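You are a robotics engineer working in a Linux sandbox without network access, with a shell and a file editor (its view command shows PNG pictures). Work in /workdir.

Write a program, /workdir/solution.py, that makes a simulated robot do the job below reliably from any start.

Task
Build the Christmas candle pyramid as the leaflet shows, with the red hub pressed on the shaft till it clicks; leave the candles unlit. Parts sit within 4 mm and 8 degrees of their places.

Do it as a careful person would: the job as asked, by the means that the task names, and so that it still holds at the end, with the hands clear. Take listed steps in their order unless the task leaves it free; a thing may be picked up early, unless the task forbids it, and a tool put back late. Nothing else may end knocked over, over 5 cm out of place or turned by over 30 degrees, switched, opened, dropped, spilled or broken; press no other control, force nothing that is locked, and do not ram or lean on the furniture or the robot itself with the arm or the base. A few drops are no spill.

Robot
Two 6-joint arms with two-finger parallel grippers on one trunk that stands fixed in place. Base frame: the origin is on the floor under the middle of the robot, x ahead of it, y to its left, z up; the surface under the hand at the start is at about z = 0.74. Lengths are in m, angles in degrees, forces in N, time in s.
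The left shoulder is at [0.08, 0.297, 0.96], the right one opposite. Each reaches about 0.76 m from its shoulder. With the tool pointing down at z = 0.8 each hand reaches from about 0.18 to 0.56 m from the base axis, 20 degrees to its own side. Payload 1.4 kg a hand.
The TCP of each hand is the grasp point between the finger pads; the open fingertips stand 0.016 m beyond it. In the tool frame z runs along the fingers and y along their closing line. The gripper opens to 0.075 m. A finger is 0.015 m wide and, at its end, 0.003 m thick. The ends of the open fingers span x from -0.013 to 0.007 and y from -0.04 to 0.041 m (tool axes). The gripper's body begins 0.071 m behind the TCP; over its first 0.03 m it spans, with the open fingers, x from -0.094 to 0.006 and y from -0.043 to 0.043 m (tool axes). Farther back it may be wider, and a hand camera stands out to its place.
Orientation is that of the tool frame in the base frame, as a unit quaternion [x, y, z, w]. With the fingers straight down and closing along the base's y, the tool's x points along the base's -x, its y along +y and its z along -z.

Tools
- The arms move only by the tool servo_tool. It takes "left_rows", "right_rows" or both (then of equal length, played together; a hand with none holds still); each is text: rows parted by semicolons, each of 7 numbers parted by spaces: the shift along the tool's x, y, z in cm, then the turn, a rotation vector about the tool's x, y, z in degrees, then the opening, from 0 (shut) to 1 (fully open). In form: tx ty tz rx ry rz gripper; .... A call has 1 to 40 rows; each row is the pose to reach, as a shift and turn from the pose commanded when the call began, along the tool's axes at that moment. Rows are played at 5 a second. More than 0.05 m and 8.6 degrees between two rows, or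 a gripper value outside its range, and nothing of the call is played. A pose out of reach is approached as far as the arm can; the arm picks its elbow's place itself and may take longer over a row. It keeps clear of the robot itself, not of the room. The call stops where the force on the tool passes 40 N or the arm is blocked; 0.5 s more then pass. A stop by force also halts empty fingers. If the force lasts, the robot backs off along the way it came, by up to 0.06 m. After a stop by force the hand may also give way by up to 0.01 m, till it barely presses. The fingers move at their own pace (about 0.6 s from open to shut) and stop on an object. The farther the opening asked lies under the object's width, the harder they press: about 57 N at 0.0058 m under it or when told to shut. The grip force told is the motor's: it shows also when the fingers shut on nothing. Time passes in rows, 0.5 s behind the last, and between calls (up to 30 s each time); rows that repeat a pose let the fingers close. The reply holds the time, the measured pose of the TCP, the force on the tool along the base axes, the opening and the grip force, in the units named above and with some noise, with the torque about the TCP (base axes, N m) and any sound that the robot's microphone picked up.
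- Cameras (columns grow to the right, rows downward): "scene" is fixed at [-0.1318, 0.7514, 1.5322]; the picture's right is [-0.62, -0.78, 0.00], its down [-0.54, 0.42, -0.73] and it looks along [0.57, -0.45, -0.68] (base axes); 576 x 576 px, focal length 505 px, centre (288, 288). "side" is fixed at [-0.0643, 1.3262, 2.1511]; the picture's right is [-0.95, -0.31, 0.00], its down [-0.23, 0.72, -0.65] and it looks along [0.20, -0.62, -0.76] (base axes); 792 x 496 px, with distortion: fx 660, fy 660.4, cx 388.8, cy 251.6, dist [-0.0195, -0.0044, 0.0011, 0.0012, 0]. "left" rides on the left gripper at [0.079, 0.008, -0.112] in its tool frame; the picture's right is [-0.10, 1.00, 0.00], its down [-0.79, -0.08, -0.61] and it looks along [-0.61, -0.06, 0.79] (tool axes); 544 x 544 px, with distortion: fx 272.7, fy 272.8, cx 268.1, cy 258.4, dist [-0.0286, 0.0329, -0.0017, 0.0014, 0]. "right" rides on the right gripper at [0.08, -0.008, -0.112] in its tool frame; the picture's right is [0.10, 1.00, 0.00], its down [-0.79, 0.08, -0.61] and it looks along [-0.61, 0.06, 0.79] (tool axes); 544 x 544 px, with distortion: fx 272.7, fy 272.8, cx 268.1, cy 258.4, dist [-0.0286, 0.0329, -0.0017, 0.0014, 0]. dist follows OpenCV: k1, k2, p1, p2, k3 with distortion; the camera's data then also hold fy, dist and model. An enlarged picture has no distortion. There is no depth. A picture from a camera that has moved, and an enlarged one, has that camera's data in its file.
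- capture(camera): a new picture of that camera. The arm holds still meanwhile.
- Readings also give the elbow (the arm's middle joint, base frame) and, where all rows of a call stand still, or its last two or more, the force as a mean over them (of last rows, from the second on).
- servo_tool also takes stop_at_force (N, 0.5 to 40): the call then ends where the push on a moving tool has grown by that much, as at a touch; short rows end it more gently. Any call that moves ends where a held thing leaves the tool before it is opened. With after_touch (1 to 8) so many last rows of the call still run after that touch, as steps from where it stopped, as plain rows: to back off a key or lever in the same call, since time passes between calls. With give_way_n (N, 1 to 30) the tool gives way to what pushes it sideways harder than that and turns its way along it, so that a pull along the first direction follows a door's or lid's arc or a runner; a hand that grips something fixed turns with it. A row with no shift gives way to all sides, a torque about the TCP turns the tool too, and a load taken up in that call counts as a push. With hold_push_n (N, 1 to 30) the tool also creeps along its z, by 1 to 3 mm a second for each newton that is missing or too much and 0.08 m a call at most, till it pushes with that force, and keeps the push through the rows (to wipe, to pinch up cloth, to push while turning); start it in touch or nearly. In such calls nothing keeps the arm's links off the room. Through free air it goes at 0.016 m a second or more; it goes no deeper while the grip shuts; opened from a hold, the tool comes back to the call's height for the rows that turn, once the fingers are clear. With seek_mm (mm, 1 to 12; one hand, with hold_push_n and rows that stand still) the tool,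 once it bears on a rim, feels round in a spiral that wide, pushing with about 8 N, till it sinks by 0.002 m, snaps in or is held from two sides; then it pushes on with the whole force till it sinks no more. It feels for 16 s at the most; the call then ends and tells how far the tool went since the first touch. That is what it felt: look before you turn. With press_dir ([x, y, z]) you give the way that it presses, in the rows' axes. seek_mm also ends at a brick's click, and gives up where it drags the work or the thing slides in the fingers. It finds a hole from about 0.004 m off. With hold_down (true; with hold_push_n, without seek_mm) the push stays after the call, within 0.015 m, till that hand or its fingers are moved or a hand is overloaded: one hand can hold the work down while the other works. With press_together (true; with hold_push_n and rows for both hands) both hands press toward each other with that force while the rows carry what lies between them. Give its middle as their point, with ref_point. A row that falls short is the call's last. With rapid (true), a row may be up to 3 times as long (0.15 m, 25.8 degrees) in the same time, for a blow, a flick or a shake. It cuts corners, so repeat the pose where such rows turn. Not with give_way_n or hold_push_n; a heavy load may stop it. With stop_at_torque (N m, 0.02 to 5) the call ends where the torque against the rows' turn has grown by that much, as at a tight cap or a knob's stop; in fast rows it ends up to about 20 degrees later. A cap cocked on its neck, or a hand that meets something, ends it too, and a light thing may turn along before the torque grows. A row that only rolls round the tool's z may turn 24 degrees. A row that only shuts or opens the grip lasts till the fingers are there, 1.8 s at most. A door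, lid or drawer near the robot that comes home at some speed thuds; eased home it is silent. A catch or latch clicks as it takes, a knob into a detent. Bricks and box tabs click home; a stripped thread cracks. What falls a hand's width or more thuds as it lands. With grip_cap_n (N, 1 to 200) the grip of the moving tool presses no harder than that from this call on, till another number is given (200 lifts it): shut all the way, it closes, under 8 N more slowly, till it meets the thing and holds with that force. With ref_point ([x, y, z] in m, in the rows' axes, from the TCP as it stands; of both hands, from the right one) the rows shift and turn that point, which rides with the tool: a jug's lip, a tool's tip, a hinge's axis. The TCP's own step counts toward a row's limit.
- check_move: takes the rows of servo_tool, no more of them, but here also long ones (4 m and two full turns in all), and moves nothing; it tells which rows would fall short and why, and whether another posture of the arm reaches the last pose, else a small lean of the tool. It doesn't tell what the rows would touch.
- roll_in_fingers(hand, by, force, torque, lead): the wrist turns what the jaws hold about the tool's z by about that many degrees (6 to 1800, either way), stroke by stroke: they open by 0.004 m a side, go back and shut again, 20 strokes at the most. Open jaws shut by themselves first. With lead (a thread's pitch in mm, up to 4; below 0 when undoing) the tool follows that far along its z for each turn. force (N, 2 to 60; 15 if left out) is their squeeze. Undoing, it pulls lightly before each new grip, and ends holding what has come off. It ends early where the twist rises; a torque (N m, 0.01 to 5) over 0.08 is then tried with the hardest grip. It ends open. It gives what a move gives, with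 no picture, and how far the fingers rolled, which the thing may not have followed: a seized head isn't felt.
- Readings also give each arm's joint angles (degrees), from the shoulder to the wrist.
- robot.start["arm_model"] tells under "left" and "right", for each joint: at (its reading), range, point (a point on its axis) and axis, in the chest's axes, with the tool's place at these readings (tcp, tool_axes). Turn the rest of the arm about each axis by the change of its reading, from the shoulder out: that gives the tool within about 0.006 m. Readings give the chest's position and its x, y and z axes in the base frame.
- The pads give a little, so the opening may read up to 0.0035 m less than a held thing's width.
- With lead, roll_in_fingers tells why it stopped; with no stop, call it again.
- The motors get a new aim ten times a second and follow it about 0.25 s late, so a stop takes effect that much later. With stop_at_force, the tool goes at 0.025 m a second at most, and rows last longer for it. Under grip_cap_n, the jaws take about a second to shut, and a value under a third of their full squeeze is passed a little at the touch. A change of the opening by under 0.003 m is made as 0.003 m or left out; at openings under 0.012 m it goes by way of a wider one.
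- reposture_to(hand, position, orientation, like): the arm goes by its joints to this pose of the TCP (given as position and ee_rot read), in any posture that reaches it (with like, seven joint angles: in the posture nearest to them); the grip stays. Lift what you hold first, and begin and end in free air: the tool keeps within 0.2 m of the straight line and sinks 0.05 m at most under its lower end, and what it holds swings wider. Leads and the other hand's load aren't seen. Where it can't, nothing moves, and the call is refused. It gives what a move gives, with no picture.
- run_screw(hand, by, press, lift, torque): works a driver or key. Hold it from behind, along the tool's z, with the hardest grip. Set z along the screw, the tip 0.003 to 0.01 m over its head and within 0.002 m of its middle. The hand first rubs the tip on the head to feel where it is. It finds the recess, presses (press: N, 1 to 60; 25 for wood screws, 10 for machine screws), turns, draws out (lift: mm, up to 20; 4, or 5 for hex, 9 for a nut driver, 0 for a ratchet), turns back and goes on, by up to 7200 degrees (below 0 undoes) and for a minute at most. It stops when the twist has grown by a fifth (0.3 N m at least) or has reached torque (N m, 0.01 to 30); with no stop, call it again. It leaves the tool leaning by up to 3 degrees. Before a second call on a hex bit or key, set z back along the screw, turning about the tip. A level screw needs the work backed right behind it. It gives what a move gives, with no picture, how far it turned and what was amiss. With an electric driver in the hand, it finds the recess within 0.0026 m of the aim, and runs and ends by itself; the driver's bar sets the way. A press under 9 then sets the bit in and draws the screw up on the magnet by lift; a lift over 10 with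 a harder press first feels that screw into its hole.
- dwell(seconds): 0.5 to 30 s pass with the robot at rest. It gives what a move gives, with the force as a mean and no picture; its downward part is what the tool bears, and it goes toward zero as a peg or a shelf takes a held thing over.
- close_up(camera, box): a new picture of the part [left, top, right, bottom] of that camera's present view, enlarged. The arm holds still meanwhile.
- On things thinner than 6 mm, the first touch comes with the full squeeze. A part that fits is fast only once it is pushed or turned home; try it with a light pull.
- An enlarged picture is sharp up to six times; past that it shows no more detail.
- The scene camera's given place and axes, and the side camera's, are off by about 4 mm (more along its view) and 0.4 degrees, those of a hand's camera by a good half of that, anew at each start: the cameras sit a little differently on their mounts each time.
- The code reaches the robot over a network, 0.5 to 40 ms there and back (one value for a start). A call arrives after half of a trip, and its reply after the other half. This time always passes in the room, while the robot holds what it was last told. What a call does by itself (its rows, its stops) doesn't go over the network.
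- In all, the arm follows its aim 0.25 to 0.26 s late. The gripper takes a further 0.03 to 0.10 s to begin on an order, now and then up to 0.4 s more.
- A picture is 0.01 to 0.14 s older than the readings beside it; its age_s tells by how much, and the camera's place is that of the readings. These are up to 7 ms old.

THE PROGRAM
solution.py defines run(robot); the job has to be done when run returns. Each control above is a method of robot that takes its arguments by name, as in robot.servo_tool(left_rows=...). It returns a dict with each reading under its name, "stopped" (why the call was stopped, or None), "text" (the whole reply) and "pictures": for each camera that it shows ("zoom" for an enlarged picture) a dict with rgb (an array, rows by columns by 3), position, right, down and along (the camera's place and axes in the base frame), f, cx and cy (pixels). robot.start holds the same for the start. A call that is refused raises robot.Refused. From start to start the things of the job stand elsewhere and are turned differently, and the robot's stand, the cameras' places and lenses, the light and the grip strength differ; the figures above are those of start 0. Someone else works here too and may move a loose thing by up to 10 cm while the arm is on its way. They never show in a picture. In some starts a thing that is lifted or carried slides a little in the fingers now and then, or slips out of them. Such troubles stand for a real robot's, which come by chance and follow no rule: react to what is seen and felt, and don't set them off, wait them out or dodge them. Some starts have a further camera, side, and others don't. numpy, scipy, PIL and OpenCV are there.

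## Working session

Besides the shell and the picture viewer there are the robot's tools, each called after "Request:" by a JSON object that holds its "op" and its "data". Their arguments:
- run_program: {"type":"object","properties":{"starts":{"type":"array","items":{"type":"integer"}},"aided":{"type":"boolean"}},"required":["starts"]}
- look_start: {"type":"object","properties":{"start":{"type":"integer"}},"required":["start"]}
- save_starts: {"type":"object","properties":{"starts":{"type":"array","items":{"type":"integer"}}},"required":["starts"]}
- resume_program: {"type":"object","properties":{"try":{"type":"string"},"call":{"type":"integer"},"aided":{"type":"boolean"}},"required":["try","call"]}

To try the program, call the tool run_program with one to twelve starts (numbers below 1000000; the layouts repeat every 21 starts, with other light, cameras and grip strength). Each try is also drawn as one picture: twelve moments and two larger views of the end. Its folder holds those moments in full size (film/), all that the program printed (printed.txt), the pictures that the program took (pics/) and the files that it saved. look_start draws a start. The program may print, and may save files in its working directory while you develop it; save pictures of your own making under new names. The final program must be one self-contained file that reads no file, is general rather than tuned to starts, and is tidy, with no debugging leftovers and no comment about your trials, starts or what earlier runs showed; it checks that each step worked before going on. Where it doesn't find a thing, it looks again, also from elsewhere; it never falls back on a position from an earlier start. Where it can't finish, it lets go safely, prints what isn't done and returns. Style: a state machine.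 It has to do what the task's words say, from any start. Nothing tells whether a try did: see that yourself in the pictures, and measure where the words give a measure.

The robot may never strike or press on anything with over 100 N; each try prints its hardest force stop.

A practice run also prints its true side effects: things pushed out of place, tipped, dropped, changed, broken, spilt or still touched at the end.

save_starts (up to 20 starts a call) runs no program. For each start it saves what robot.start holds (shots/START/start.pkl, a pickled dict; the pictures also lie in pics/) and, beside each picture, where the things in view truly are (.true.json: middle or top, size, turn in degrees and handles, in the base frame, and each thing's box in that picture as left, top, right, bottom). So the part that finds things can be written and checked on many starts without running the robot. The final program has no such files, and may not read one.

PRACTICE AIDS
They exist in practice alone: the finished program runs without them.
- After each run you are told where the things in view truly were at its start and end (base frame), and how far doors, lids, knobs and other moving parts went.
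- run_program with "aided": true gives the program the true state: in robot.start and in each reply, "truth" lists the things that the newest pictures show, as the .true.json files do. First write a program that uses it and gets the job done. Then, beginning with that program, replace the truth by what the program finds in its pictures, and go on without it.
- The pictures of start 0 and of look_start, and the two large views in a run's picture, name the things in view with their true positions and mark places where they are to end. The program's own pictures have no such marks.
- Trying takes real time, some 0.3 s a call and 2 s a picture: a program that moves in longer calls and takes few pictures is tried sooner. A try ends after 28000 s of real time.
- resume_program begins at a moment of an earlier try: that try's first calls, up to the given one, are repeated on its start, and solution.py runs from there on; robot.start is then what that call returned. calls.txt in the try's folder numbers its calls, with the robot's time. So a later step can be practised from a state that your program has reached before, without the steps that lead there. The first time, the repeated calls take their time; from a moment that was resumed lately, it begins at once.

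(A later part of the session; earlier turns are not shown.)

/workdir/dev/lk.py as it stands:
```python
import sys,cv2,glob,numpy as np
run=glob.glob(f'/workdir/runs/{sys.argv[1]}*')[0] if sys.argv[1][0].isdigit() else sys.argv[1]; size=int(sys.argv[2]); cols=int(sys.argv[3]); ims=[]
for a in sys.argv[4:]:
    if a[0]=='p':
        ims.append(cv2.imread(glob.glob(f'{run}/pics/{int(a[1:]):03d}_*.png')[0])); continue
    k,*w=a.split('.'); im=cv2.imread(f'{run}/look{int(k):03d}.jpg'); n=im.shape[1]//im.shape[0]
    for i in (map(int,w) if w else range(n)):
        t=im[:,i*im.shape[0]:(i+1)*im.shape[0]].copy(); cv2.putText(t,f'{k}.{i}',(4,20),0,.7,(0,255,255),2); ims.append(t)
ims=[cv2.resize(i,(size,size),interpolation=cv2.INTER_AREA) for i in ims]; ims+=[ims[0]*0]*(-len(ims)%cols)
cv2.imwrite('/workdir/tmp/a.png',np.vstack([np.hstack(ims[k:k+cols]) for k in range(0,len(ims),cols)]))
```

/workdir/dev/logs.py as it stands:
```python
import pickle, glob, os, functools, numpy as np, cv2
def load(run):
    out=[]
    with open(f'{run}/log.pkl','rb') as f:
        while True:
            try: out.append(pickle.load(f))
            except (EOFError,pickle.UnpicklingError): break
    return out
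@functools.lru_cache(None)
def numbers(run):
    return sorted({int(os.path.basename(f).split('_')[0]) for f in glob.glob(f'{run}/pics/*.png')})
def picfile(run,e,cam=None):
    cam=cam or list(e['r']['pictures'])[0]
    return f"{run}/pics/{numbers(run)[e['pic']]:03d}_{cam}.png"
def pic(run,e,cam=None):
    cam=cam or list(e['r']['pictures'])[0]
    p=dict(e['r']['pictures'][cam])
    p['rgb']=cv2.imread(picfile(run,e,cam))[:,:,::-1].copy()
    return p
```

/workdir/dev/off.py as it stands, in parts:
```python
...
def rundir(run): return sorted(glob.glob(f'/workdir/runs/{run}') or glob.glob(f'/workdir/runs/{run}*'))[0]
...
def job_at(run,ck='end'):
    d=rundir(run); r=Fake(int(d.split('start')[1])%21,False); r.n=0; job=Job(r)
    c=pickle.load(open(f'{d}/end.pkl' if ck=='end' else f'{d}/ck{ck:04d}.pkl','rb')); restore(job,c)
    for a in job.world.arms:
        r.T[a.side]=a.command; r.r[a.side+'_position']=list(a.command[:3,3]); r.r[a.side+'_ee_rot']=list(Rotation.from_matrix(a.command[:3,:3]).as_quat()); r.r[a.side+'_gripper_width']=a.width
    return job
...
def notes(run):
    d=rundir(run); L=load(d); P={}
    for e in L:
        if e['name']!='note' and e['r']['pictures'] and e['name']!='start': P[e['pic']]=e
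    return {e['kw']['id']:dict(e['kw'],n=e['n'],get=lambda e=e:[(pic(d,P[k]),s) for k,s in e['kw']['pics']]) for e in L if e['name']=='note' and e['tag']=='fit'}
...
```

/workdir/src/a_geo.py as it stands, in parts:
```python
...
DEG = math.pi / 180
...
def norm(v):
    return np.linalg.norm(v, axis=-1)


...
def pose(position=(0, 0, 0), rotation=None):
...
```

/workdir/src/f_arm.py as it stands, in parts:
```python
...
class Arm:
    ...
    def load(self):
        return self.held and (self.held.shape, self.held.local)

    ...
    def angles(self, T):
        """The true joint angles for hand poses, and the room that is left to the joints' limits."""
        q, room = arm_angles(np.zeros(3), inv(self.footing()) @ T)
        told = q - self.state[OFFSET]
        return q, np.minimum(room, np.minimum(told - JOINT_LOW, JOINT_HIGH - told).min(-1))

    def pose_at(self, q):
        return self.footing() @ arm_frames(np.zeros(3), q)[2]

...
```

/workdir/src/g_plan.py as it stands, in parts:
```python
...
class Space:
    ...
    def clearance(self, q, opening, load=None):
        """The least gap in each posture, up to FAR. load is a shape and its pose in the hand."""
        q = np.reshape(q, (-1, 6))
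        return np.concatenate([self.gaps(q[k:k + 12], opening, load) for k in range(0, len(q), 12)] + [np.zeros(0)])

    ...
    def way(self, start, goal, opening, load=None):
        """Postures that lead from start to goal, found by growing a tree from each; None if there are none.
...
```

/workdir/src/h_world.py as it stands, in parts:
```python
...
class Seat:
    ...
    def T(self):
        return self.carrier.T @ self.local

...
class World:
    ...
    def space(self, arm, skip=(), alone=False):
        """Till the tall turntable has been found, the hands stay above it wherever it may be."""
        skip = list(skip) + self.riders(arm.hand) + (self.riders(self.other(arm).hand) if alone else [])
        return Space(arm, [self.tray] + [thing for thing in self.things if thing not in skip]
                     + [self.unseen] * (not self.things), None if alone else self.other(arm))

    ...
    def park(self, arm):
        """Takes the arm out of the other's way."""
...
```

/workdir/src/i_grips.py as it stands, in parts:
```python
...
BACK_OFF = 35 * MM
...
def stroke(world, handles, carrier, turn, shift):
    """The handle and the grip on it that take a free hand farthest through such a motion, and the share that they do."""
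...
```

View /workdir/runs/031_start12/film.png

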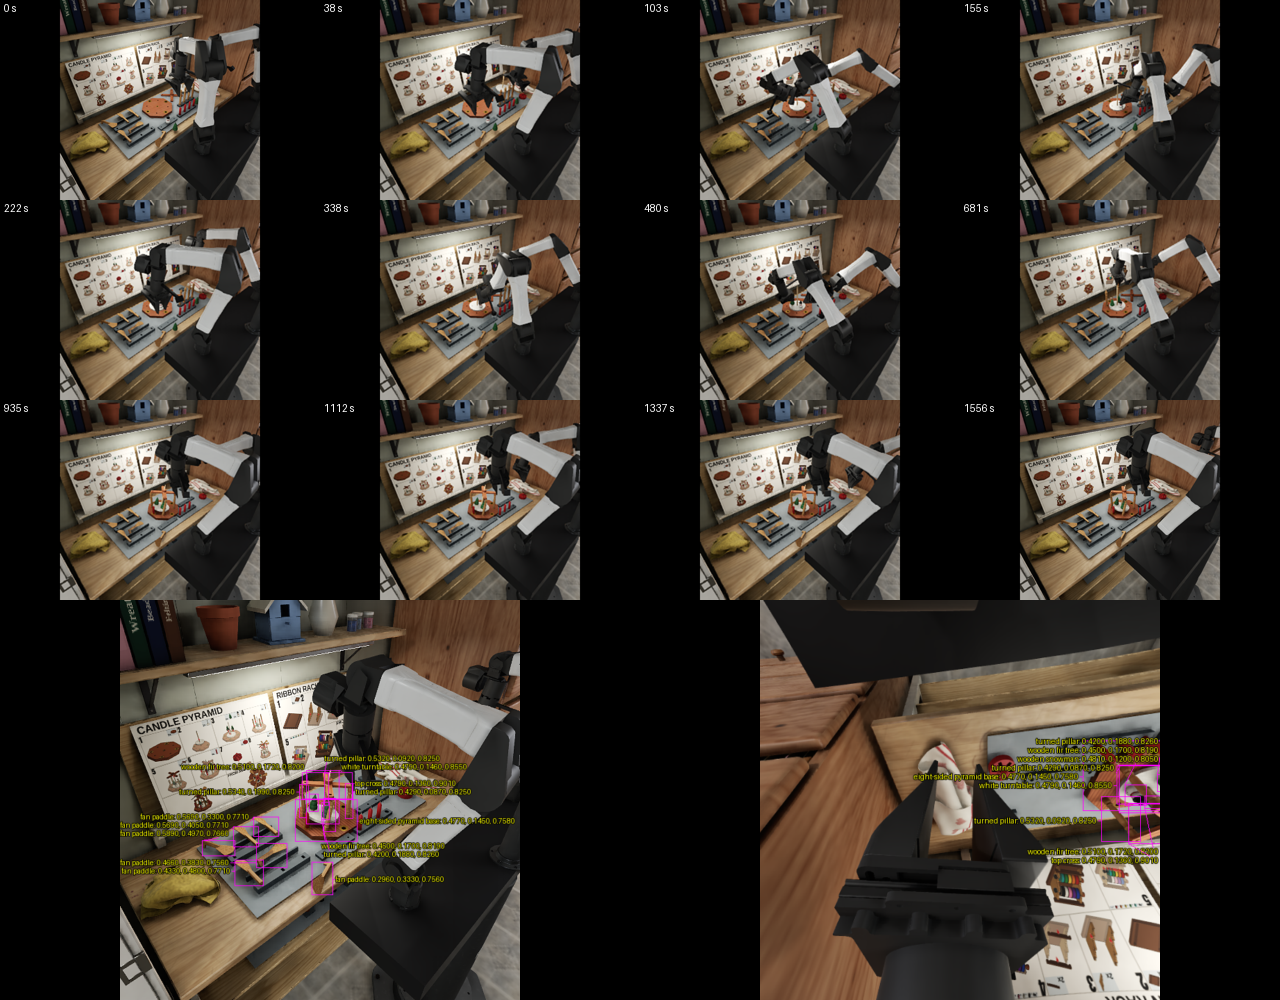

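```bash
cd /workdir && cat src/g_plan.py; cat dev/off.py; cat dev/hook.py
```

```text
# ---------------------------------------------------------------------------------------------
# Planning: clearance from the room, the kit and the other arm; ways between postures.
# ---------------------------------------------------------------------------------------------

TABLE_TOP = -9 * MM
TRAY_BOX = vec((-212, -380, -9), (130, 380, 0)) * MM
ROOM = np.concatenate([[TRAY_BOX], vec(
    ((-265, -600, -60), (220, 600, -9)),       # table
    ((-310, -999, -99), (400, -570, 999)),     # armoire
    ((-999, 580, -99), (400, 999, 999)),       # left wall
    ((128, -450, 55), (400, 450, 105)),        # ledge under the leaflets
    ((155, -450, 55), (400, 450, 190)),        # leaflets
    ((170, -999, 190), (400, 999, 999)),
    ((30, -520, 497), (400, 520, 999)),        # shelf
    ((-110, 415, -9), (110, 600, 35)),         # cloths
    ((-230, -560, -9), (100, -392, 28))) * MM])
TRUNK = vec([(-0.4, -0.44, 0.84), (0.185, 0.44, 0.905)])


def box_distance(points, boxes):
    """From points (..., 3) to the nearest of some boxes, each given by two corners."""
    nearest = np.full(points.shape[:-1], 1.0)
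    low, high = points.reshape(-1, 3).min(0) - 0.08, points.reshape(-1, 3).max(0) + 0.08
    for start, end in boxes[(boxes[:, 0] < high).all(1) & (boxes[:, 1] > low).all(1)]:
        out = np.maximum(start - points, points - end)
        nearest = np.minimum(nearest, norm(np.maximum(out, 0)) + np.minimum(out.max(-1), 0))
    return nearest


def hand_distance(arm, points, opening):
    """How far points, given in the tool's axes, lie from the fingers; the body counts as 3 mm larger."""
    folded = points.copy()
    folded[..., 1] = np.abs(points[..., 1]) - opening / 2
    body = np.minimum(arm.hand.shape.distance(points), arm.stalk.shape.distance(points - np.float32(arm.stalk.local[:3, 3])))
    return np.minimum(arm.fingers[0].shape.distance(folded), body - 3 * MM)


def hand_points(arm, opening, which):
    """The hand's skin or corners, in the tool's axes."""
    places = [np.zeros(3), arm.stalk.local[:3, 3], EY * opening / 2, -EY * opening / 2]
    return np.vstack([getattr(frame.shape, which) + place for frame, place in zip(arm.solids(), places)])


class Space:
    """What an arm has to keep clear of."""

    def __init__(self, arm, solids, other=None):
        self.arm = arm
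        self.balls = None if other is None else other.balls_at(other.q)
        solids = list(solids) + (other.solids() if other else [])
        cloud = np.vstack([apply(solid.T, solid.shape.skin) for solid in solids])
        self.cloud = np.float32(cloud[(cloud[:, 2] > 0.5 * MM) | (box_distance(cloud, ROOM[:1]) > 0.5 * MM)])
        self.coarse = thinned(self.cloud[self.cloud[:, 2] > 30 * MM], 15 * MM)

    def clearance(self, q, opening, load=None):
        """The least gap in each posture, up to FAR. load is a shape and its pose in the hand."""
        q = np.reshape(q, (-1, 6))
        return np.concatenate([self.gaps(q[k:k + 12], opening, load) for k in range(0, len(q), 12)] + [np.zeros(0)])

    def gaps(self, q, opening, load):
        arm = self.arm
        T, balls = arm.pose_at(q), arm.balls_at(q)
        corners = hand_points(arm, opening, 'corners')
        if load:
            corners = np.vstack([corners, apply(load[1], load[0].corners)])
        corners = apply(T, corners)
        gaps = [box_distance(corners, ROOM).min(1), (box_distance(balls, ROOM) - LINK_RADII).min(1),
                box_distance(apply(inv(arm.stand), corners), TRUNK).min(1) - 5 * MM,
                (box_distance(apply(inv(arm.stand), balls[:, 5:]), TRUNK) - LINK_RADII[5:]).min(1)]
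        if len(self.coarse):
            squares = (balls ** 2).sum(-1)[..., None] - 2 * balls @ self.coarse.T + (self.coarse ** 2).sum(1)
            gaps.append((np.sqrt(np.maximum(squares.min(2), 0)) - LINK_RADII).min(1) - 10 * MM)
        if self.balls is not None:
            gaps.append((norm(balls[:, :, None] - self.balls) - LINK_RADII[:, None] - LINK_RADII).min((1, 2)) - 15 * MM)
            gaps.append((norm(corners[:, :, None] - self.balls[3:]) - LINK_RADII[3:]).min((1, 2)) - 15 * MM)
        low, high = corners.min((0, 1)) - FAR, corners.max((0, 1)) + FAR
        near = self.cloud[((self.cloud > low) & (self.cloud < high)).all(1)]
        if len(near):
            gaps.append(hand_distance(arm, apply(np.float32(inv(T)), near), opening).min(1))
            if load:
                gaps.append(load[0].distance(apply(np.float32(inv(T @ load[1])), near)).min(1) - 2 * MM)
        return np.minimum(np.min(gaps, 0), FAR - 3 * MM)

    def way(self, start, goal, opening, load=None):
        """Postures that lead from start to goal, found by growing a tree from each; None if there are none.
        The longer the search takes, the less room it asks for."""
        arm, rng, ends = self.arm, np.random.default_rng(0), np.array([start, goal])
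        at_ends = np.minimum(self.clearance(ends, opening, load), 14 * MM) - 1.5 * MM

        def marks(q):
            return apply(arm.pose_at(q), vec((0, 0, 0), (0.09, 0, -0.12), (-0.04, 0, -0.2)))

        def apart(a, b):
            return norm(marks(a) - marks(b)).max(-1) + 0.06 * np.abs(a - b).max(-1)

        def advance(a, b, margin):
            """b if the straight way to it is free, or else a posture well short of what is in the way."""
            q = a + (b - a) * np.linspace(0, 1, 3 + int(apart(a, b) / (12 * MM)))[:, None]
            need = np.minimum(margin, (at_ends + apart(q[:, None], ends) / 8).min(1))
            for k in range(1, len(q), 6):
                tight = self.clearance(q[k:k + 6], opening, load) < need[k:k + 6]
                if tight.any():
                    return q[int((k + tight.argmax() - 1) * 0.7)]
            return b

        def grow(tree, target, margin):
            branch = tree[apart(np.array([branch[-1] for branch in tree]), target).argmin()]
            reached = advance(branch[-1], target, margin)
            if reached is target or apart(reached, branch[-1]) > 10 * MM:
                tree.append(branch + [reached])
                return tree[-1]
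            return branch

        def targets(end):
            """Postures around an end and, in turn, ones that are drawn back from the work."""
            yield end
            for size in itertools.cycle((0.04, 0.1, 0.06, 0.15)):
                T = arm.pose_at(end)
                step = (rng.normal(0, 0.5, 3) * (1, 1, 0) + EZ * rng.random() - T[:3, 2] * rng.random()) * size
                near = shifted(T, step)
                q = start + (goal - start) * rng.uniform(-0.1, 1.1) + rng.normal(0, 0.2, 6)
                q[1:3] += rng.uniform(-1, 0), rng.uniform(-0.4, 0.7)
                yield from (q for q, room in map(arm.angles, (near, arm.pose_at(q)))
                            if room > 0.02 and not (load and arm.pose_at(q)[0, 3] < min(TABLE_EDGE + 60 * MM, T[0, 3])))

        trees, sources = [[[start]], [[goal]]], [targets(start), targets(goal)]
        for k, margin in enumerate(np.repeat(vec(14, 8, 4, 1.5) * MM, (40, 60, 80, 150))):
            own = grow(trees[k % 2], next(sources[k % 2]), margin)
            other = grow(trees[1 - k % 2], own[-1], margin)
            if other[-1] is own[-1]:
                path = (own + other[-2::-1])[::-1 if k % 2 else 1]
                way = [0]
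                while way[-1] < len(path) - 1:
                    way.append(next((i for i in range(len(path) - 1, way[-1] + 1, -1)
                                     if advance(path[way[-1]], path[i], max(margin, 8 * MM)) is path[i]), way[-1] + 1))
                return np.array(path)[way[1:]]
        return None
# offline harness: restore a checkpoint on a stand-in robot, replay the logged looks
from base import *
import glob,pickle
from fake import Fake
_h=open('/workdir/dev/hook.py').read(); exec(_h[_h.index('_ARM='):_h.index('_choose=')])
def log(*a): print(*a)
import base as _b; _b.log=log
def rundir(run): return sorted(glob.glob(f'/workdir/runs/{run}') or glob.glob(f'/workdir/runs/{run}*'))[0]
_kinds={}; _prep=Kind.prepare
def _prep2(self,arm):
    if self.name not in _kinds: _prep(self,arm); _kinds[self.name]=self.grasps,self.widths,self.costs
    self.grasps,self.widths,self.costs=_kinds[self.name]
Kind.prepare=_prep2
make_kinds=functools.cache(make_kinds); tray_shape=functools.cache(tray_shape); palm_shape=functools.cache(palm_shape); finger_shape=functools.cache(finger_shape); camera_shape=functools.cache(camera_shape)
def job_at(run,ck='end'):
    d=rundir(run); r=Fake(int(d.split('start')[1])%21,False); r.n=0; job=Job(r)
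    c=pickle.load(open(f'{d}/end.pkl' if ck=='end' else f'{d}/ck{ck:04d}.pkl','rb')); restore(job,c)
    for a in job.world.arms:
        r.T[a.side]=a.command; r.r[a.side+'_position']=list(a.command[:3,3]); r.r[a.side+'_ee_rot']=list(Rotation.from_matrix(a.command[:3,:3]).as_quat()); r.r[a.side+'_gripper_width']=a.width
    return job
def set_state(w,st):
    fr=w.parts+[None]*0
    for a,d in zip(w.arms,st['arms']):
        a.hand.local=d['T']; a.camera.local=d['cam']; a.stalk.local=pose(d['cam'][:3,3]); a.width=d['width']; a.gain=d['gain']; a.held=None
        for f,s in zip(a.fingers,(1,-1)): f.local=pose((0,s*a.width/2,0))
    for t,(n,T,p) in zip(w.parts,st['things']):
        t.known=n!='?'; t.parent=None; t.local=T
    for t,(n,T,p) in zip(w.parts,st['things']):
        if p is not None:
            Frame.attach(t,w.parts[p] if p>=0 else w.arms[p+2].hand)
            if p<0: w.arms[p+2].held=t
def notes(run):
    d=rundir(run); L=load(d); P={}
    for e in L:
        if e['name']!='note' and e['r']['pictures'] and e['name']!='start': P[e['pic']]=e
    return {e['kw']['id']:dict(e['kw'],n=e['n'],get=lambda e=e:[(pic(d,P[k]),s) for k,s in e['kw']['pics']]) for e in L if e['name']=='note' and e['tag']=='fit'}
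def views_of(w,n,when='after'):
    set_state(w,n[when]); arm={a.side:a for a in w.arms}
    return [View(p,arm[s].camera,arm[s].gain) for p,s in n['get']()]
def kept(w,N,ids):
    return [v.keep(w.hands()) for i in ids for v in views_of(w,N[i])]
# ---- dev hooks
import pickle as _pk
_n=[0]
def _state(w):
    ps=w.parts
    return dict(things=[(t.kind.name if t.known else '?',t.T,ps.index(t.parent) if t.parent in ps else ([a.hand for a in w.arms].index(t.parent)-2 if t.parent else None)) for t in ps],
                arms=[dict(T=a.hand.T,cam=a.camera.local,width=a.width,stand=a.stand,state=a.state,cmd=a.aim(),read=a.reading,force=a.force,gain=a.gain) for a in w.arms])
def overlay(view,frames,solids=None,scale=1,fit=None,size=None):
    if size: scale=size/view.rgb.shape[1]
    im=cv2.resize(view.rgb,None,fx=scale,fy=scale,interpolation=cv2.INTER_CUBIC if scale>=1 else cv2.INTER_AREA)
    for o,sup in zip(fit.outlines,np.split(getattr(fit,'marks',np.zeros(0)),np.cumsum([len(o) for o in fit.outlines])[:-1])):
        if o.view is view:
            px=view.distorted(view.pixels(o.points())[0])*scale
            for p,s in zip(px,sup): cv2.circle(im,tuple(np.int32((p-.5)*16)),10,(0,255,0) if s>.25 else (255,0,255),-1,cv2.LINE_AA,4)
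    return im
_match=World.match
def _match2(self,arms,views,loose,reaches):
    before=_state(self); dbt=[a.doubt() for a in arms]; h0=[a.hand.T for a in arms]; l0={t:t.local for t in loose}; cov={self.parts.index(t):t.covariance+c for t,c in loose.items()}
    f=_match(self,arms,views,loose,reaches); _n[0]+=1
    old=[fr.local for fr in f.free]
    for fr,l in zip(f.free,f.poses): fr.local=l
    u=np.r_[[MM]*3,[DEG]*3]; fm=lambda g:' '.join('%5.1f'%v for v in g/u)
    log('     look %d%s tray %.2f/%d'%(_n[0],' WIDE'*(reaches[0]==20),*f.support(self.tray)),' '.join('| %s %s m%.0f'%(a.side[0],fm(gap(h,a.hand.T)),gap(h,a.hand.T)@np.linalg.solve(d,gap(h,a.hand.T))) for a,h,d in zip(arms,h0,dbt)))
    for t in loose: log('       %-9s %.2f/%-3d %s | sd %s'%(t.kind.name,*f.support(t),fm(gap(l0[t],t.local)),fm(np.sqrt(np.diag(f.spread(t))))))
    arms[0].robot.note('fit',id=_n[0],sides=[a.side for a in arms],pics=[(v.pic,v.side) for v in views],before=before,after=_state(self),loose=cov,reaches=reaches,doubt=dbt)
    cv2.imwrite('look%03d.jpg'%_n[0],np.hstack([overlay(v,None,fit=f) for v in views])[:,:,::-1],[1,80])
    for fr,l in zip(f.free,old): fr.local=l
    return f
World.match=_match2
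_snap=Arm.snap
def _snap2(self,*a):
    v=_snap(self,*a); v.pic=self.robot.k; v.side=self.side; return v
Arm.snap=_snap2
_logf=open('dev.txt','w')
def log(*a):
    print(*a,file=_logf); _logf.flush()
np.set_printoptions(precision=2,suppress=True,linewidth=190)
_ARM='droop anchor state covariance command reading play mount lens grip gain due width'.split()
def checkpoint(job):
    w=job.world; ps=w.parts; S=[s for st in job.steps for s in st.seats]; fr=ps+[a.hand for a in w.arms]
    return dict(parts=[dict(local=t.local,covariance=t.covariance,known=t.known,facing=t.facing,failures=t.failures,parent=fr.index(t.parent) if t.parent else None,seat=S.index(t.seat) if t.seat else None) for t in ps],
        arms=[dict({k:({q:v for q,v in a.lens.items() if q!='rgb'} if k=='lens' else getattr(a,k,None)) for k in _ARM},cam=a.camera.local,held=ps.index(a.held) if a.held else None) for a in w.arms],
        job={k:v for k,v in vars(job).items() if isinstance(v,(bool,int,float,np.ndarray,np.bool_,collections.Counter))},n=job.robot.n)
def restore(job,c,reply=None):
    w=job.world; ps=w.parts; S=[s for st in job.steps for s in st.seats]; fr=ps+[a.hand for a in w.arms]
    for t,d in zip(ps,c['parts']):
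        vars(t).update(d); t.parent=None if d['parent'] is None else fr[d['parent']]; t.seat=None if d['seat'] is None else S[d['seat']]
    for a,d in zip(w.arms,c['arms']):
        for k in _ARM: setattr(a,k,d.get(k,getattr(a,k,None)))
        a.lens=dict(a.lens,rgb=np.zeros((544,544,3),np.uint8)); a.camera.local=d['cam']; a.stalk.local=pose(d['cam'][:3,3]); a.held=None if d['held'] is None else ps[d['held']]
        a.moved_to(a.reading)
        for finger,sign in zip(a.fingers,(1,-1)): finger.local=pose((0,sign*a.width/2,0))
    vars(job).update(c['job'])
_choose=Job.choose
def choose(self):
    _pk.dump(checkpoint(self),open('ck%04d.pkl'%self.robot.n,'wb'))
    st=next((s for s in self.steps if self.free_seats(s)),None)
    if st and st.name==STOP_AT: return None
    return _choose(self)
Job.choose=choose
STOP_AT=None; RESUME=None
def run(robot):
    robot=Rec(robot)
    if RESUME:
        import base64; c=_pk.loads(base64.b64decode(RESUME)); robot.start=dict(robot.start,pictures=c['pictures']); robot.n=c['n']
    job=Job(robot)
    if RESUME: restore(job,c)
    try: job.run(job.choose if RESUME else None)
    finally: _pk.dump(checkpoint(job),open('end.pkl','wb'))
    print('seated',sum(t.seat is not None for t in job.world.parts),'troubles',job.troubles,'calls',robot.n)
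```

```bash
cd /workdir && rm -f tmp/a.png; python3 dev/lk.py 031_start12 420 3 207 208 && echo ok
```

```text
ok
```

View /workdir/tmp/a.png

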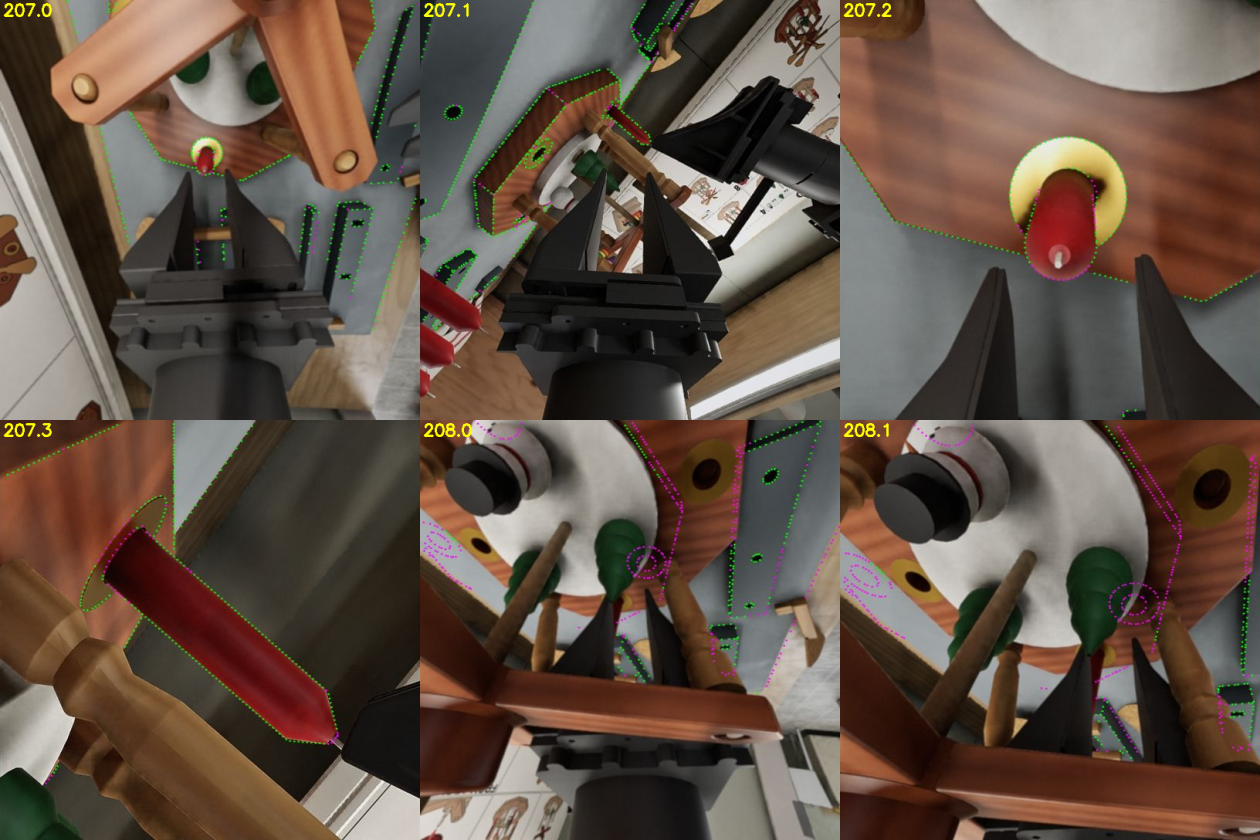

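```bash
cd /workdir/dev && cat base.py | head -30; cat > calls.py <<'E'
# calls.py RUN a b : the calls' rows and replies
from base import *
import glob
d=sorted(glob.glob(f'/workdir/runs/{sys.argv[1]}'))[0]; a,b=int(sys.argv[2]),int(sys.argv[3])
np.set_printoptions(precision=1,suppress=True,linewidth=170)
for e in load(d):
    if e['name']!='note' and a<=e['n']<=b:
        r=e['r']; s=next((k[:-5] for k in e['kw'] if k.endswith('_rows')),None)
        if s: print(e['n'],s,len(e['kw'][s+'_rows'].split(';')),'rows t',r['time_s'],'pos',np.array(r[s+'_position'])*1000,'F',np.array(r[s+'_contact_force']),'w',r[s+'_gripper_width'],r['stopped'] or '',{k:v for k,v in e['kw'].items() if not k.endswith('_rows')} or '')
        else: print(e['n'],e['name'],'pic',e['pic'])
        if len(sys.argv)>4 and s: print(r['text'])
E
export OMP_NUM_THREADS=1; python3 calls.py 031_start12 755 761; python3 calls.py 031_start9 759 761 1
```

```text
import sys,os; sys.path.insert(0,'/workdir/dev')
for _f in sorted(os.listdir('/workdir/src')):
    if _f.endswith('.py'): exec(compile(open('/workdir/src/'+_f).read(),_f,'exec'))
from logs import *
np.set_printoptions(precision=2,suppress=True,linewidth=190)
def save(f,im): cv2.imwrite(f,np.ascontiguousarray(im[:,:,::-1]))
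def read_pose(r,h): return pose(r[h+'_position'],Rotation.from_quat(r[h+'_ee_rot']).as_matrix())
def overlay(view,frames,solids=None,scale=1,fit=None,size=None):
    if size: scale=size/view.rgb.shape[1]
    im=cv2.resize(view.rgb,None,fx=scale,fy=scale,interpolation=cv2.INTER_CUBIC if scale>=1 else cv2.INTER_AREA)
    if fit:
        for o,sup in zip(fit.outlines,np.split(getattr(fit,'marks',np.zeros(0)),np.cumsum([len(o) for o in fit.outlines])[:-1])):
            if o.view is view:
                px=view.distorted(view.pixels(o.points())[0])*scale
                for p,s in zip(px,sup): cv2.circle(im,tuple(np.int32((p-.5)*16)),10,(0,255,0) if s>.25 else (255,0,255),-1,cv2.LINE_AA,4)
    elif frames:
        o=Outline(view,frames,solids or frames,spacing=4/scale,most=2000)
        for p in view.distorted(o.pixel)*scale: cv2.circle(im,tuple(np.int32((p-.5)*16)),8,(0,255,255),-1,cv2.LINE_AA,4)
    return im
def grid(ims,cols):
    h=max(i.shape[0] for i in ims); w=max(i.shape[1] for i in ims)
    out=np.zeros((h*((len(ims)+cols-1)//cols),w*cols,3),np.uint8)
    for k,i in enumerate(ims): out[h*(k//cols):h*(k//cols)+i.shape[0],w*(k%cols):w*(k%cols)+i.shape[1]]=i
    return out
755 close_up pic 468
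756 right 40 rows t 888.1 pos [ 380.5  223.6 1056.3] F [ 0.1 -0.3 -2.3] w 0.0275  
757 right 4 rows t 889.5 pos [ 347.   273.4 1004.9] F [-0.1 -2.7  1.8] w 0.0275  
758 left 6 rows t 891.0 pos [447.8 188.  816.6] F [5.7 1.2 2. ] w 0.0234  
759 capture pic 469
760 close_up pic 470
761 dwell pic 470
759 left 7 rows t 815.2 pos [514.6  60.7 943.3] F [-1.3  2.  26.2] w 0.0134  
time_s: 815.2
left_position: [0.5146, 0.0607, 0.9433]
left_ee_rot: [0.281, 0.942, -0.048, 0.176]
left_contact_force: [-1.3, 2.0, 26.2]
left_wrist_torque: [-0.24, -0.13, 0.0]
left_gripper_width: 0.0134
left_grip_force: 49.5
left_joint angles: [27.7, 49.8, 0.0, 41.9, 67.3, 88.5, -5.2]
left_elbow: [0.2559, 0.197, 1.1299]
right_position: [0.2462, -0.3805, 1.0178]
right_ee_rot: [0.017, 0.997, 0.004, 0.076]
right_contact_force: [0.5, 1.0, 0.0]
right_wrist_torque: [-0.06, 0.01, -0.03]
right_gripper_width: 0.0244
right_grip_force: 0.0
right_joint angles: [-22.1, -12.7, 0.0, 106.3, 78.4, 86.5, -19.9]
right_elbow: [0.0251, -0.2861, 1.2182]
left joints allow a turn about the tool's z of: [110.0, -120.0]
chest position: [-0.0005, 0.0, 0.96]
chest axes: [[1.0, 0.0, 0.0005], [0.0, 1.0, 0.0], [-0.0005, 0.0, 1.0]]
head pan, tilt: [9.8, 64.1]
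760 left 6 rows t 817.0 pos [518.1  58.4 952.6] F [-1.7  1.  16. ] w 0.0134 stopped in row 6 (left hand): the force on the tool passed its limit at 43 N (the readings are from after the stop); the commanded pose is now the measured one 
time_s: 817.0
left_position: [0.5181, 0.0584, 0.9526]
left_ee_rot: [0.28, 0.94, -0.052, 0.19]
left_contact_force: [-1.7, 1.0, 16.0]
left_wrist_torque: [-0.18, 0.03, -0.03]
left_gripper_width: 0.0134
left_grip_force: 49.7
left_joint angles: [27.7, 49.4, 0.0, 40.7, 67.2, 88.3, -5.2]
left_elbow: [0.255, 0.197, 1.1321]
right_position: [0.2463, -0.3807, 1.0177]
right_ee_rot: [0.017, 0.997, 0.003, 0.076]
right_contact_force: [0.1, 0.8, -1.4]
right_wrist_torque: [0.01, -0.01, -0.03]
right_gripper_width: 0.0244
right_grip_force: 0.0
right_joint angles: [-22.0, -12.7, 0.0, 106.3, 78.4, 86.5, -19.8]
right_elbow: [0.0251, -0.2861, 1.2182]
left joints allow a turn about the tool's z of: [110.0, -120.0]
chest position: [-0.0004, 0.0, 0.96]
chest axes: [[1.0, 0.0, 0.0004], [0.0, 1.0, 0.0], [-0.0004, 0.0, 1.0]]
head pan, tilt: [9.8, 64.1]
stops so far: 1, the hardest at 43 N
stopped in row 6 (left hand): the force on the tool passed its limit at 43 N (the readings are from after the stop); the commanded pose is now the measured one
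761 left 2 rows t 817.9 pos [517.8  59.4 953. ] F [-6.3  3.4 10.2] w 0.0134  
time_s: 817.9
left_position: [0.5178, 0.0594, 0.953]
left_ee_rot: [0.28, 0.939, -0.052, 0.191]
left_contact_force: [-6.3, 3.4, 10.2]
left_wrist_torque: [-0.15, -0.09, -0.02]
left_gripper_width: 0.0134
left_grip_force: 50.0
left_joint angles: [27.7, 49.0, 0.0, 41.5, 66.8, 88.4, -5.2]
left_elbow: [0.2539, 0.1979, 1.1331]
right_position: [0.2463, -0.3806, 1.0177]
right_ee_rot: [0.017, 0.997, 0.003, 0.076]
right_contact_force: [-0.2, 0.8, -0.4]
right_wrist_torque: [0.01, -0.02, 0.03]
right_gripper_width: 0.0244
right_grip_force: 0.0
right_joint angles: [-22.0, -12.7, 0.0, 106.3, 78.4, 86.5, -19.8]
right_elbow: [0.0251, -0.2861, 1.2182]
left joints allow a turn about the tool's z of: [110.0, -120.0]
chest position: [-0.0003, 0.0, 0.96]
chest axes: [[1.0, 0.0, 0.0002], [0.0, 1.0, 0.0], [-0.0002, 0.0, 1.0]]
head pan, tilt: [9.8, 64.1]
stops so far: 1, the hardest at 43 N
```

```bash
cd /workdir/dev && cat ../src/i_grips.py; cat > t1.py <<'E'
from off import *
job=job_at('031_start12',755); w=job.world; L,R=w.arms
w.park(R)
handle,grip,share=stroke(w,[job.base],job.base,-job.twist,np.zeros(3))
q=L.angles(job.base.T@grip.G@pose((0,0,-BACK_OFF)))[0]
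sp=w.space(L); qs=L.q+(q-L.q)*np.linspace(0,1,20)[:,None]
print(sp.clearance(qs,max(L.width,grip.opening))*1000); print(L.pose_at(qs)[::4,:3,3]*1000, L.q/DEG,q/DEG)
print(sp.way(L.q,q,max(L.width,grip.opening))/DEG)
E
export OMP_NUM_THREADS=1; python3 t1.py
```

```text
# ---------------------------------------------------------------------------------------------
# Choosing grips: which hand takes a part how, and whether it has to be handed over on the way.
# Scores are lengths, about the room that a grip leaves; 0 or less means that it won't do.
# ---------------------------------------------------------------------------------------------

BACK_OFF = 35 * MM
TAKE_GAP, LEAVE_GAP = 16 * MM, 9 * MM
GOOD = 4.5 * MM
MOST_PUSH = 36
SCORE = operator.attrgetter('score')
Grip = collections.namedtuple('Grip', 'arm G width opening score index')
Route = collections.namedtuple('Route', 'score thing grips posture turn')
NO_ROUTE = Route(0, None, [], None, 0)


def softened(scores):
    """Keeps poor scores in their order and above 0."""
    return 0.7 * MM * np.logaddexp(0, scores / (0.7 * MM))


def rate(space, T, openings, lift, watch=None, least=1.5 * MM):
    """Scores hand poses by reach and clearance, there, backed off and lifted. The camera should see watch."""
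    arm = space.arm
    q, room = arm.angles(np.array([T, T @ pose((0, 0, -BACK_OFF)), shifted(T, EZ * lift)]))
    room, lean = room.min(0), np.arccos(np.clip(-T[:, 2, 2], -1, 1))
    fine = room > 0.04
    if watch is not None:
        seen = apply(inv(T @ arm.camera.local), watch)
        fine &= (np.abs(seen[:, :2]) < 0.8 * seen[:, 2:]).all(1)
    clear = np.where(fine, 9 * MM, least)
    for opening, stage in itertools.product(np.unique(openings[fine]), q):
        i = np.flatnonzero((openings == opening) & (clear > least))
        clear[i] = np.minimum(clear[i], space.clearance(stage[i], opening))
    comfort = 4 * np.minimum(room / 0.25, 1) - 5 * np.maximum(lean - 45 * DEG, 0) - 2 * np.abs(q[0, :, 4]) ** 2
    return np.where(clear > least, softened(clear + comfort * MM), 0)


def both(a, b):
    return np.where(np.minimum(a, b) > 0, np.minimum(a, b) * 0.8 + (a + b) * 0.1, 0)


def less(scores, costs):
    return np.where(scores > 0, softened(scores - costs), 0)


def buried(world, thing):
    """Whether lifting the thing would lift another."""
    skins = [apply(other.T, other.shape.skin) for other in world.things if other is not thing and other not in thing.chain()]
    points = apply(inv(shifted(np.array([thing.T] * 3), np.outer((10, 18, 26), EZ) * MM)), np.vstack(skins))
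    return thing.shape.distance(points).min() < -0.5 * MM


def grip_of(arm, kind, scores, i, gap=TAKE_GAP):
    return Grip(arm, kind.grasps[i], kind.widths[i], kind.widths[i] + gap, scores[i], i)


def sample_grips(arm, kind, scores, count, rng, gap=TAKE_GAP):
    """Some varied grips, the better ones the likelier."""
    scores = less(scores, kind.costs)
    order = np.argsort(-(scores / (1.5 * MM) + rng.gumbel(size=len(scores))))
    return [grip_of(arm, kind, scores, i, gap) for i in order[scores[order] > 0][:count]]


class Meetings:
    """Finds postures in which one hand can take a thing from the other."""

    def __init__(self, world, thing):
        self.world, self.thing = world, thing
        self.spaces = {arm: world.space(arm, [thing], alone=True) for arm in world.arms}
        self.offers = {}
        for arm in world.arms:
            side = np.sign(arm.root[1])
            axes = tool_axes(*(grid.ravel() * DEG for grid in np.meshgrid(
                -side * np.arange(-30, 121, 30), np.arange(0, 101, 20), np.arange(-120, 121, 30))))
            nearest = max(0.34, inv(arm.stand)[0, 3] - 0.19)
            spots = vec(*itertools.product((nearest, nearest + 0.07), (-0.06, 0.06), (0.85, 0.92, 0.99)))
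            T = (arm.stand @ pose(spots[:, None], axes)).reshape(-1, 4, 4)
            q, room = arm.angles(T)
            self.offers[arm] = T[room > 0.15], q[room > 0.15], room[room > 0.15]

    def apart(self, a, b):
        """The gap between the hands, the second on its way in."""
        points = hand_points(a.arm, a.width + LEAVE_GAP, 'skin')
        ways = [inv(b.G @ pose((0, 0, -b_back))) @ a.G @ pose((0, 0, -a_back))
                for a_back, b_back in ((0, 0), (0.015, 0), (0, 0.015), (BACK_OFF, 0), (0, BACK_OFF))]
        return hand_distance(b.arm, apply(np.float32(ways), np.float32(points)), b.opening).min()

    def find(self, a, b):
        """The score and the posture of the giver, for the giver's grip a and the taker's b."""
        apart = self.apart(a, b)
        if apart < 5 * MM:
            return 0, None
        T, q, room = self.offers[a.arm]
        taker = T @ inv(a.G) @ b.G
        r, other_room = b.arm.angles(np.array([taker, taker @ pose((0, 0, -BACK_OFF))]))
        room = np.minimum(room, other_room.min(0))
        merit = np.minimum(room, 0.3) - 0.1 * (q[:, 4] ** 2 + r[0, :, 4] ** 2) - 0.5 * T[:, 2, 3] - 0.05 * (T[:, 2, 2] + taker[:, 2, 2])
        order = np.argsort(-merit)
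        order = order[room[order] > 0.1][:36]
        for i in np.array_split(order, 3) if len(order) else ():
            mine, theirs = a.arm.balls_at(q[i]), b.arm.balls_at(r[0, i])
            clear = np.min([
                self.spaces[a.arm].clearance(q[i], a.width + LEAVE_GAP, (self.thing.shape, inv(a.G))),
                self.spaces[b.arm].clearance(r[0, i], b.opening),
                self.spaces[b.arm].clearance(r[1, i], b.opening),
                (norm(mine[:, :, None] - theirs[:, None]) - LINK_RADII[:, None] - LINK_RADII).min((1, 2), initial=1) - 25 * MM], 0)
            if (clear > 13 * MM).any():
                best = i[np.argmax(clear > 13 * MM)]
                return min(apart - 2 * MM, 9 * MM) + 4 * MM * min(room[best] / 0.25, 1), q[best]
        return 0, None


class Router:
    """Finds the grips that bring one of some like things into one of some seats.
    The seats come round to the hand if the pivot, which carries them, is first turned.
    In a tight place the fingers open less, and may graze what lies beside the thing."""

    def __init__(self, world, things, seats, pivot, tight=False):
        self.gap, self.least = (LEAVE_GAP, -1.5 * MM) if tight else (TAKE_GAP, 1.5 * MM)
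        self.world, self.things, self.seats, self.pivot = world, things, seats, pivot
        self.kind, self.holder = things[0].kind, world.holder(things[0])
        self.taking, self.leaving = functools.cache(self.taking), functools.cache(self.leaving)

    def taking(self, arm, thing):
        """A score for each of the kind's grasps, to pick the thing up."""
        kind, space = self.kind, self.world.space(arm, [thing], alone=True)
        return rate(space, thing.T @ kind.grasps, kind.widths + self.gap, 25 * MM, least=self.least)

    def placing(self, arm, G, widths, turn):
        """Scores for grasps at each of the seats."""
        before = self.pivot.local
        self.pivot.local = before @ pose(rotation=rz(turn))
        space = self.world.space(arm, self.things if len(self.things) == 1 else [], alone=True)
        scores = np.array([rate(space, seat.T @ G, widths + LEAVE_GAP, seat.depth + 15 * MM, seat.T[:3, 3]) for seat in self.seats])
        self.pivot.local = before
        return less(scores, (1.5 + abs(turn)) * MM if turn else 0)

    def leaving(self, arm, turn):
        """A score for each of the kind's grasps, to put the thing into the best of the seats."""
        kind = self.kind
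        alike = self.placing(arm, kind.grasps, kind.widths, turn).max(0).reshape(-1, len(kind.likes), len(kind.spins) // len(kind.likes))
        return np.broadcast_to(alike.max(1, keepdims=True), alike.shape).ravel()

    def seating(self, turn):
        """For the thing in the hand: the best score, its seat and the hand's pose there."""
        G = self.kind.likes @ inv(self.holder.held.local)
        scores = self.placing(self.holder, G, np.full(len(G), self.holder.width), turn)
        k, i = np.unravel_index((scores * self.world.rng.uniform(0.97, 1, scores.shape)).argmax(), scores.shape)
        return scores[k, i], self.seats[k], self.seats[k].T @ G[i]

    def direct(self, turns):
        """The best route in one hand."""
        if self.holder:
            return max((Route(self.seating(turn)[0], self.holder.held, [], None, turn) for turn in turns), key=SCORE)
        best = NO_ROUTE
        for arm, thing, turn in itertools.product(self.world.arms, self.things, turns):
            if self.taking(arm, thing).any():
                scores = less(both(self.taking(arm, thing), self.leaving(arm, turn)), self.kind.costs)
                i = (scores * self.world.rng.uniform(0.95 if not thing.failures else 0.6, 1, len(scores))).argmax()
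                best = max(best, Route(scores[i], thing, [grip_of(arm, self.kind, scores, i, self.gap)], None, turn), key=SCORE)
        return best

    def passing(self, passes, turns):
        """The best route with so many passes from hand to hand. Its posture is the giver's at the first."""
        world, kind, holder, best = self.world, self.kind, self.holder, NO_ROUTE
        for thing, first in itertools.product(self.things, [holder] if holder else world.arms):
            if best.score > GOOD or not (holder or self.taking(first, thing).any()):
                continue
            meetings, last = Meetings(world, thing), world.other(first) if passes % 2 else first
            ends = np.array([self.leaving(last, turn) for turn in turns])
            givers = ([Grip(first, inv(thing.local), first.width, None, 13 * MM, None)] if holder else
                      sample_grips(first, kind, self.taking(first, thing), 12, world.rng, self.gap))
            takers = sample_grips(last, kind, ends.max(0), 150 if holder and passes == 1 else 16, world.rng)
            middles = sample_grips(world.other(first), kind, np.full(len(kind.grasps), 13 * MM), 150, world.rng)
            known = {}
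            for chain in sorted(itertools.product(givers, *[middles] * (passes - 1), takers), key=lambda chain: -min(map(SCORE, chain))):
                score = min(map(SCORE, chain))
                if best.score and score <= best.score + 0.7 * MM:
                    break
                for a, b in zip(chain, chain[1:]):
                    if score > best.score:
                        if (id(a), id(b)) not in known:
                            known[id(a), id(b)] = meetings.find(a, b)
                        score = min(score, known[id(a), id(b)][0])
                if score > best.score:
                    best = Route(score, thing, chain, known[id(chain[0]), id(chain[1])][1], turns[ends[:, chain[-1].index].argmax()])
        return best

    def best(self, turns, good):
        """The simplest route that is good enough, or else the best."""
        best = NO_ROUTE
        for passes, some in itertools.product((0, 1, 2), ([0.0], turns)):
            if len(some) and best.score < max(good - passes * MM, 1e-6):
                best = max(best, self.passing(passes, some) if passes else self.direct(some), key=SCORE)
        return best


def steering(carrier, turn, shift):
    """The motion that turns a carrier about its upright axis and shifts it."""
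    return shifted(turned(pose(), rz(turn), carrier.T[:3, 3]), shift)


def stroke(world, handles, carrier, turn, shift):
    """The handle and the grip on it that take a free hand farthest through such a motion, and the share that they do."""
    best = (0, 0, None, None)
    count = math.ceil(max(abs(turn) / SPIN, norm(shift) / (10 * MM)))
    for handle, arm in itertools.product(handles, [arm for arm in world.arms if not arm.held]):
        if best[:2] > (1, GOOD):
            break
        kind = handle.kind
        T, costs = handle.T @ kind.grasps, 2 * kind.costs
        scores = rate(world.space(arm, [handle], alone=True), T, kind.widths + TAKE_GAP, 0)
        space = world.space(arm, world.riders(carrier), alone=True)
        for k in range(1, count + 1):
            i = np.flatnonzero(scores > 3 * MM)
            if len(i):
                moved = steering(carrier, turn * k / count, shift * k / count) @ T[i]
                scores[i] = np.minimum(scores[i], rate(space, moved, kind.widths[i] + LEAVE_GAP, 0))
                j = np.argmax(np.where(scores > 3 * MM, scores * world.rng.uniform(0.9, 1, len(scores)) - costs, -1))
                if scores[j] > 3 * MM and (k / count, scores[j] - costs[j]) > best[:2]:
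                    best = k / count, scores[j] - costs[j], handle, grip_of(arm, kind, scores, j)
    return best[2], best[3], best[0]


def pressing_grip(world, thing):
    """The grip on a thing's best hold in which a push down bends the soft wrist least."""
    kind, best = thing.kind, (0, None)
    for arm in world.arms:
        T = thing.T @ kind.grasps
        scores = rate(world.space(arm, [thing], alone=True), T, kind.widths + TAKE_GAP, 0)
        for i in np.flatnonzero((scores > 0) & (kind.widths == kind.widths[0])):
            q = arm.angles(T[i])[0]
            lead = arm.lead(q, -EZ * MOST_PUSH)
            if arm.angles(arm.pose_at(q + lead))[1] > 0:
                merit = softened(scores[i]) ** 0.3 / (norm(lead[3:]) + 4 * DEG)
                best = max(best, (merit, grip_of(arm, kind, scores, i)), key=operator.itemgetter(0))
    return best[1]


def resting_pose(world, arm):
    """A pose of the hand in which the held thing lies as low as it can, just above a free spot of the tray."""
    thing, space = arm.held, world.space(arm, alone=True)
    axes = tool_axes(*(grid.ravel() * DEG for grid in np.meshgrid(np.arange(-90, 91, 30), np.arange(-15, 76, 10), np.arange(-90, 91, 45))))
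    turns = pose(rotation=axes) @ thing.local
    lowest, middle = apply(turns, thing.shape.corners)[..., 2].min(1), apply(turns, thing.shape.centre)
    spots = vec(*itertools.product(np.arange(-170, 71, 30), np.arange(-330, 331, 30), [2])) * MM
    openness = np.minimum(norm(spots[:, None, :2] - thinned(space.cloud, 10 * MM)[:, :2]).min(1) - thing.shape.radius, 40 * MM)
    spots, openness = (column[np.argsort(-openness)[:60]] for column in (spots, openness))
    T = pose(spots[:, None] - with_z(middle[:, :2], 0) - np.outer(lowest, EZ), axes).reshape(-1, 4, 4)
    q, room = arm.angles(np.array([T, shifted(T, EZ * 20 * MM), T @ pose((0, 0, -BACK_OFF))]))
    cost = (middle[:, 2] - lowest - 0.3 * openness[:, None]).ravel() + 5 * MM * T[:, 2, 2] + 2 * MM / np.maximum(room.min(0), 1e-3)
    order = np.argsort(cost)
    for some in np.array_split(order[room.min(0)[order] > 0.05][:3000], 100):
        some = some[space.clearance(q[0, some], arm.width + LEAVE_GAP) > 2 * MM]
        some = some[space.clearance(q[1, some], arm.width, arm.load()) > 12 * MM]
        if len(some):
            return T[some[0]]
    raise NoWay('no free spot on the tray')
[  6.87   3.69   4.32   0.75  -4.39  -7.32 -10.24 -15.33 -16.45 -16.45 -21.72 -27.57 -16.45 -16.45 -16.45 -16.09 -13.03  -8.65  -2.8    5.98]
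[[ 19.29  93.05  97.33]
 [  5.03  45.17  83.57]
 [-11.1    3.66  71.49]
 [-27.24 -33.05  62.62]
 [-42.88 -67.08  58.28]] [  5.72  52.39 -26.02 -24.16 -15.55  86.07] [-33.29  42.06  -2.41 -57.68  13.15  11.58]
[[  4.08  31.69 -24.67 -28.76  -7.86  75.7 ]
 [-40.57  36.38 -27.22 -25.43  15.3   18.76]
 [-33.29  42.06  -2.41 -57.68  13.15  11.58]]
```

```bash
cd /workdir/dev && cat > t1.py <<'E'
from off import *
job=job_at('031_start12',755); w=job.world; L,R=w.arms
w.park(R)
k=job.base.kind; i=norm(k.grasps[:,:3,3]*1000-(-3.29,100.08,26.26)).argmin()
q=L.angles(job.base.T@k.grasps[i]@pose((0,0,-BACK_OFF)))[0]
sp=w.space(L); qs=L.q+(q-L.q)*np.linspace(0,1,20)[:,None]
print(sp.clearance(qs,max(L.width,.024))*1000); print(L.pose_at(qs)[::4,:3,3]*1000, L.q/DEG,q/DEG)
print(sp.way(L.q,q,max(L.width,.024))/DEG)
print(job.base.T, job.cross.T)
N=notes('031_start12'); print(N[208]['before']['arms'][0]['T'], L.pose_at(q))
for e in load(rundir('031_start12')):
    if e['name']!='note' and e['n']==758: print(e['kw'])
E
export OMP_NUM_THREADS=1; python3 t1.py; grep -n "def camera_shape" -A14 ../src/c_parts.py;  grep -n "def palm_shape" -A22 ../src/c_parts.py
```

```text
[  6.87   2.37  -1.55  -0.06  -6.44  -7.93  -7.22  -7.48  -8.78  -8.78 -10.24 -10.24 -10.24  -7.86  -6.69  -6.69  -4.33  -2.01  -0.71   5.3 ]
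[[ 19.29  93.05  97.33]
 [ -2.79  67.25  85.67]
 [-28.59  46.82  75.76]
 [-57.17  32.18  67.76]
 [-87.58  23.56  61.73]] [  5.72  52.39 -26.02 -24.16 -15.55  86.07] [-21.48  23.29  27.93 -58.41  21.09  93.77]
[[-12.65   9.62   5.17 -51.88  21.5  109.08]
 [-19.87  12.4   20.78 -40.99  20.88  92.06]
 [-26.4   16.25  28.83 -50.35  21.63  99.02]
 [-21.48  23.29  27.93 -58.41  21.09  93.77]]
[[ 0.32 -0.95  0.   -0.01]
 [ 0.95  0.32  0.    0.  ]
 [-0.    0.    1.   -0.  ]
 [ 0.    0.    0.    1.  ]] [[ 0.32 -0.95 -0.   -0.01]
 [ 0.95  0.32 -0.    0.  ]
 [ 0.    0.    1.    0.13]
 [ 0.    0.    0.    1.  ]]
[[-0.2  -0.96  0.18 -0.07]
 [-0.95  0.24  0.2   0.03]
 [-0.24 -0.13 -0.96  0.07]
 [ 0.    0.    0.    1.  ]] [[-0.24 -0.94  0.25 -0.11]
 [-0.9   0.31  0.29  0.02]
 [-0.35 -0.16 -0.92  0.06]
 [ 0.    0.    0.    1.  ]]
{'left_rows': '1.7137 1.8400 1.6107 0.1533 -6.1229 3.4576 0.3200;3.1252 3.9393 3.0071 0.9636 -12.1050 6.8809 0.3200;4.2125 6.2475 4.1735 2.4189 -17.8995 10.2455 0.3200;4.9594 8.7126 5.0981 4.5035 -23.4601 13.5264 0.3200;5.3557 11.2821 5.7738 7.1978 -28.7419 16.6975 0.3200;5.3967 13.9032 6.1975 10.4783 -33.7012 19.7320 0.3200'}
114:def camera_shape():
115-    """The hand camera on its stalk, in the tool's axes but from the lens."""
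116-    s = Shape().box(-98, 0, -6, 6, -18, -6)
117-    return s.box(-12, 12, -14, 14, -26, -3, frame=pose(rotation=ry(-38 * DEG))).done()
108:def palm_shape():
109-    """The gripper's body and motor."""
110-    s = Shape(grain=7).box(-95, 7, -44, 44, -92, -64).box(-95, -70, -16, 16, -112, -92)
111-    return s.prism(ring(30, 12, 0, (-44, 0)), -196, -92).done()
112-
113-
114-def camera_shape():
115-    """The hand camera on its stalk, in the tool's axes but from the lens."""
116-    s = Shape().box(-98, 0, -6, 6, -18, -6)
117-    return s.box(-12, 12, -14, 14, -26, -3, frame=pose(rotation=ry(-38 * DEG))).done()
```

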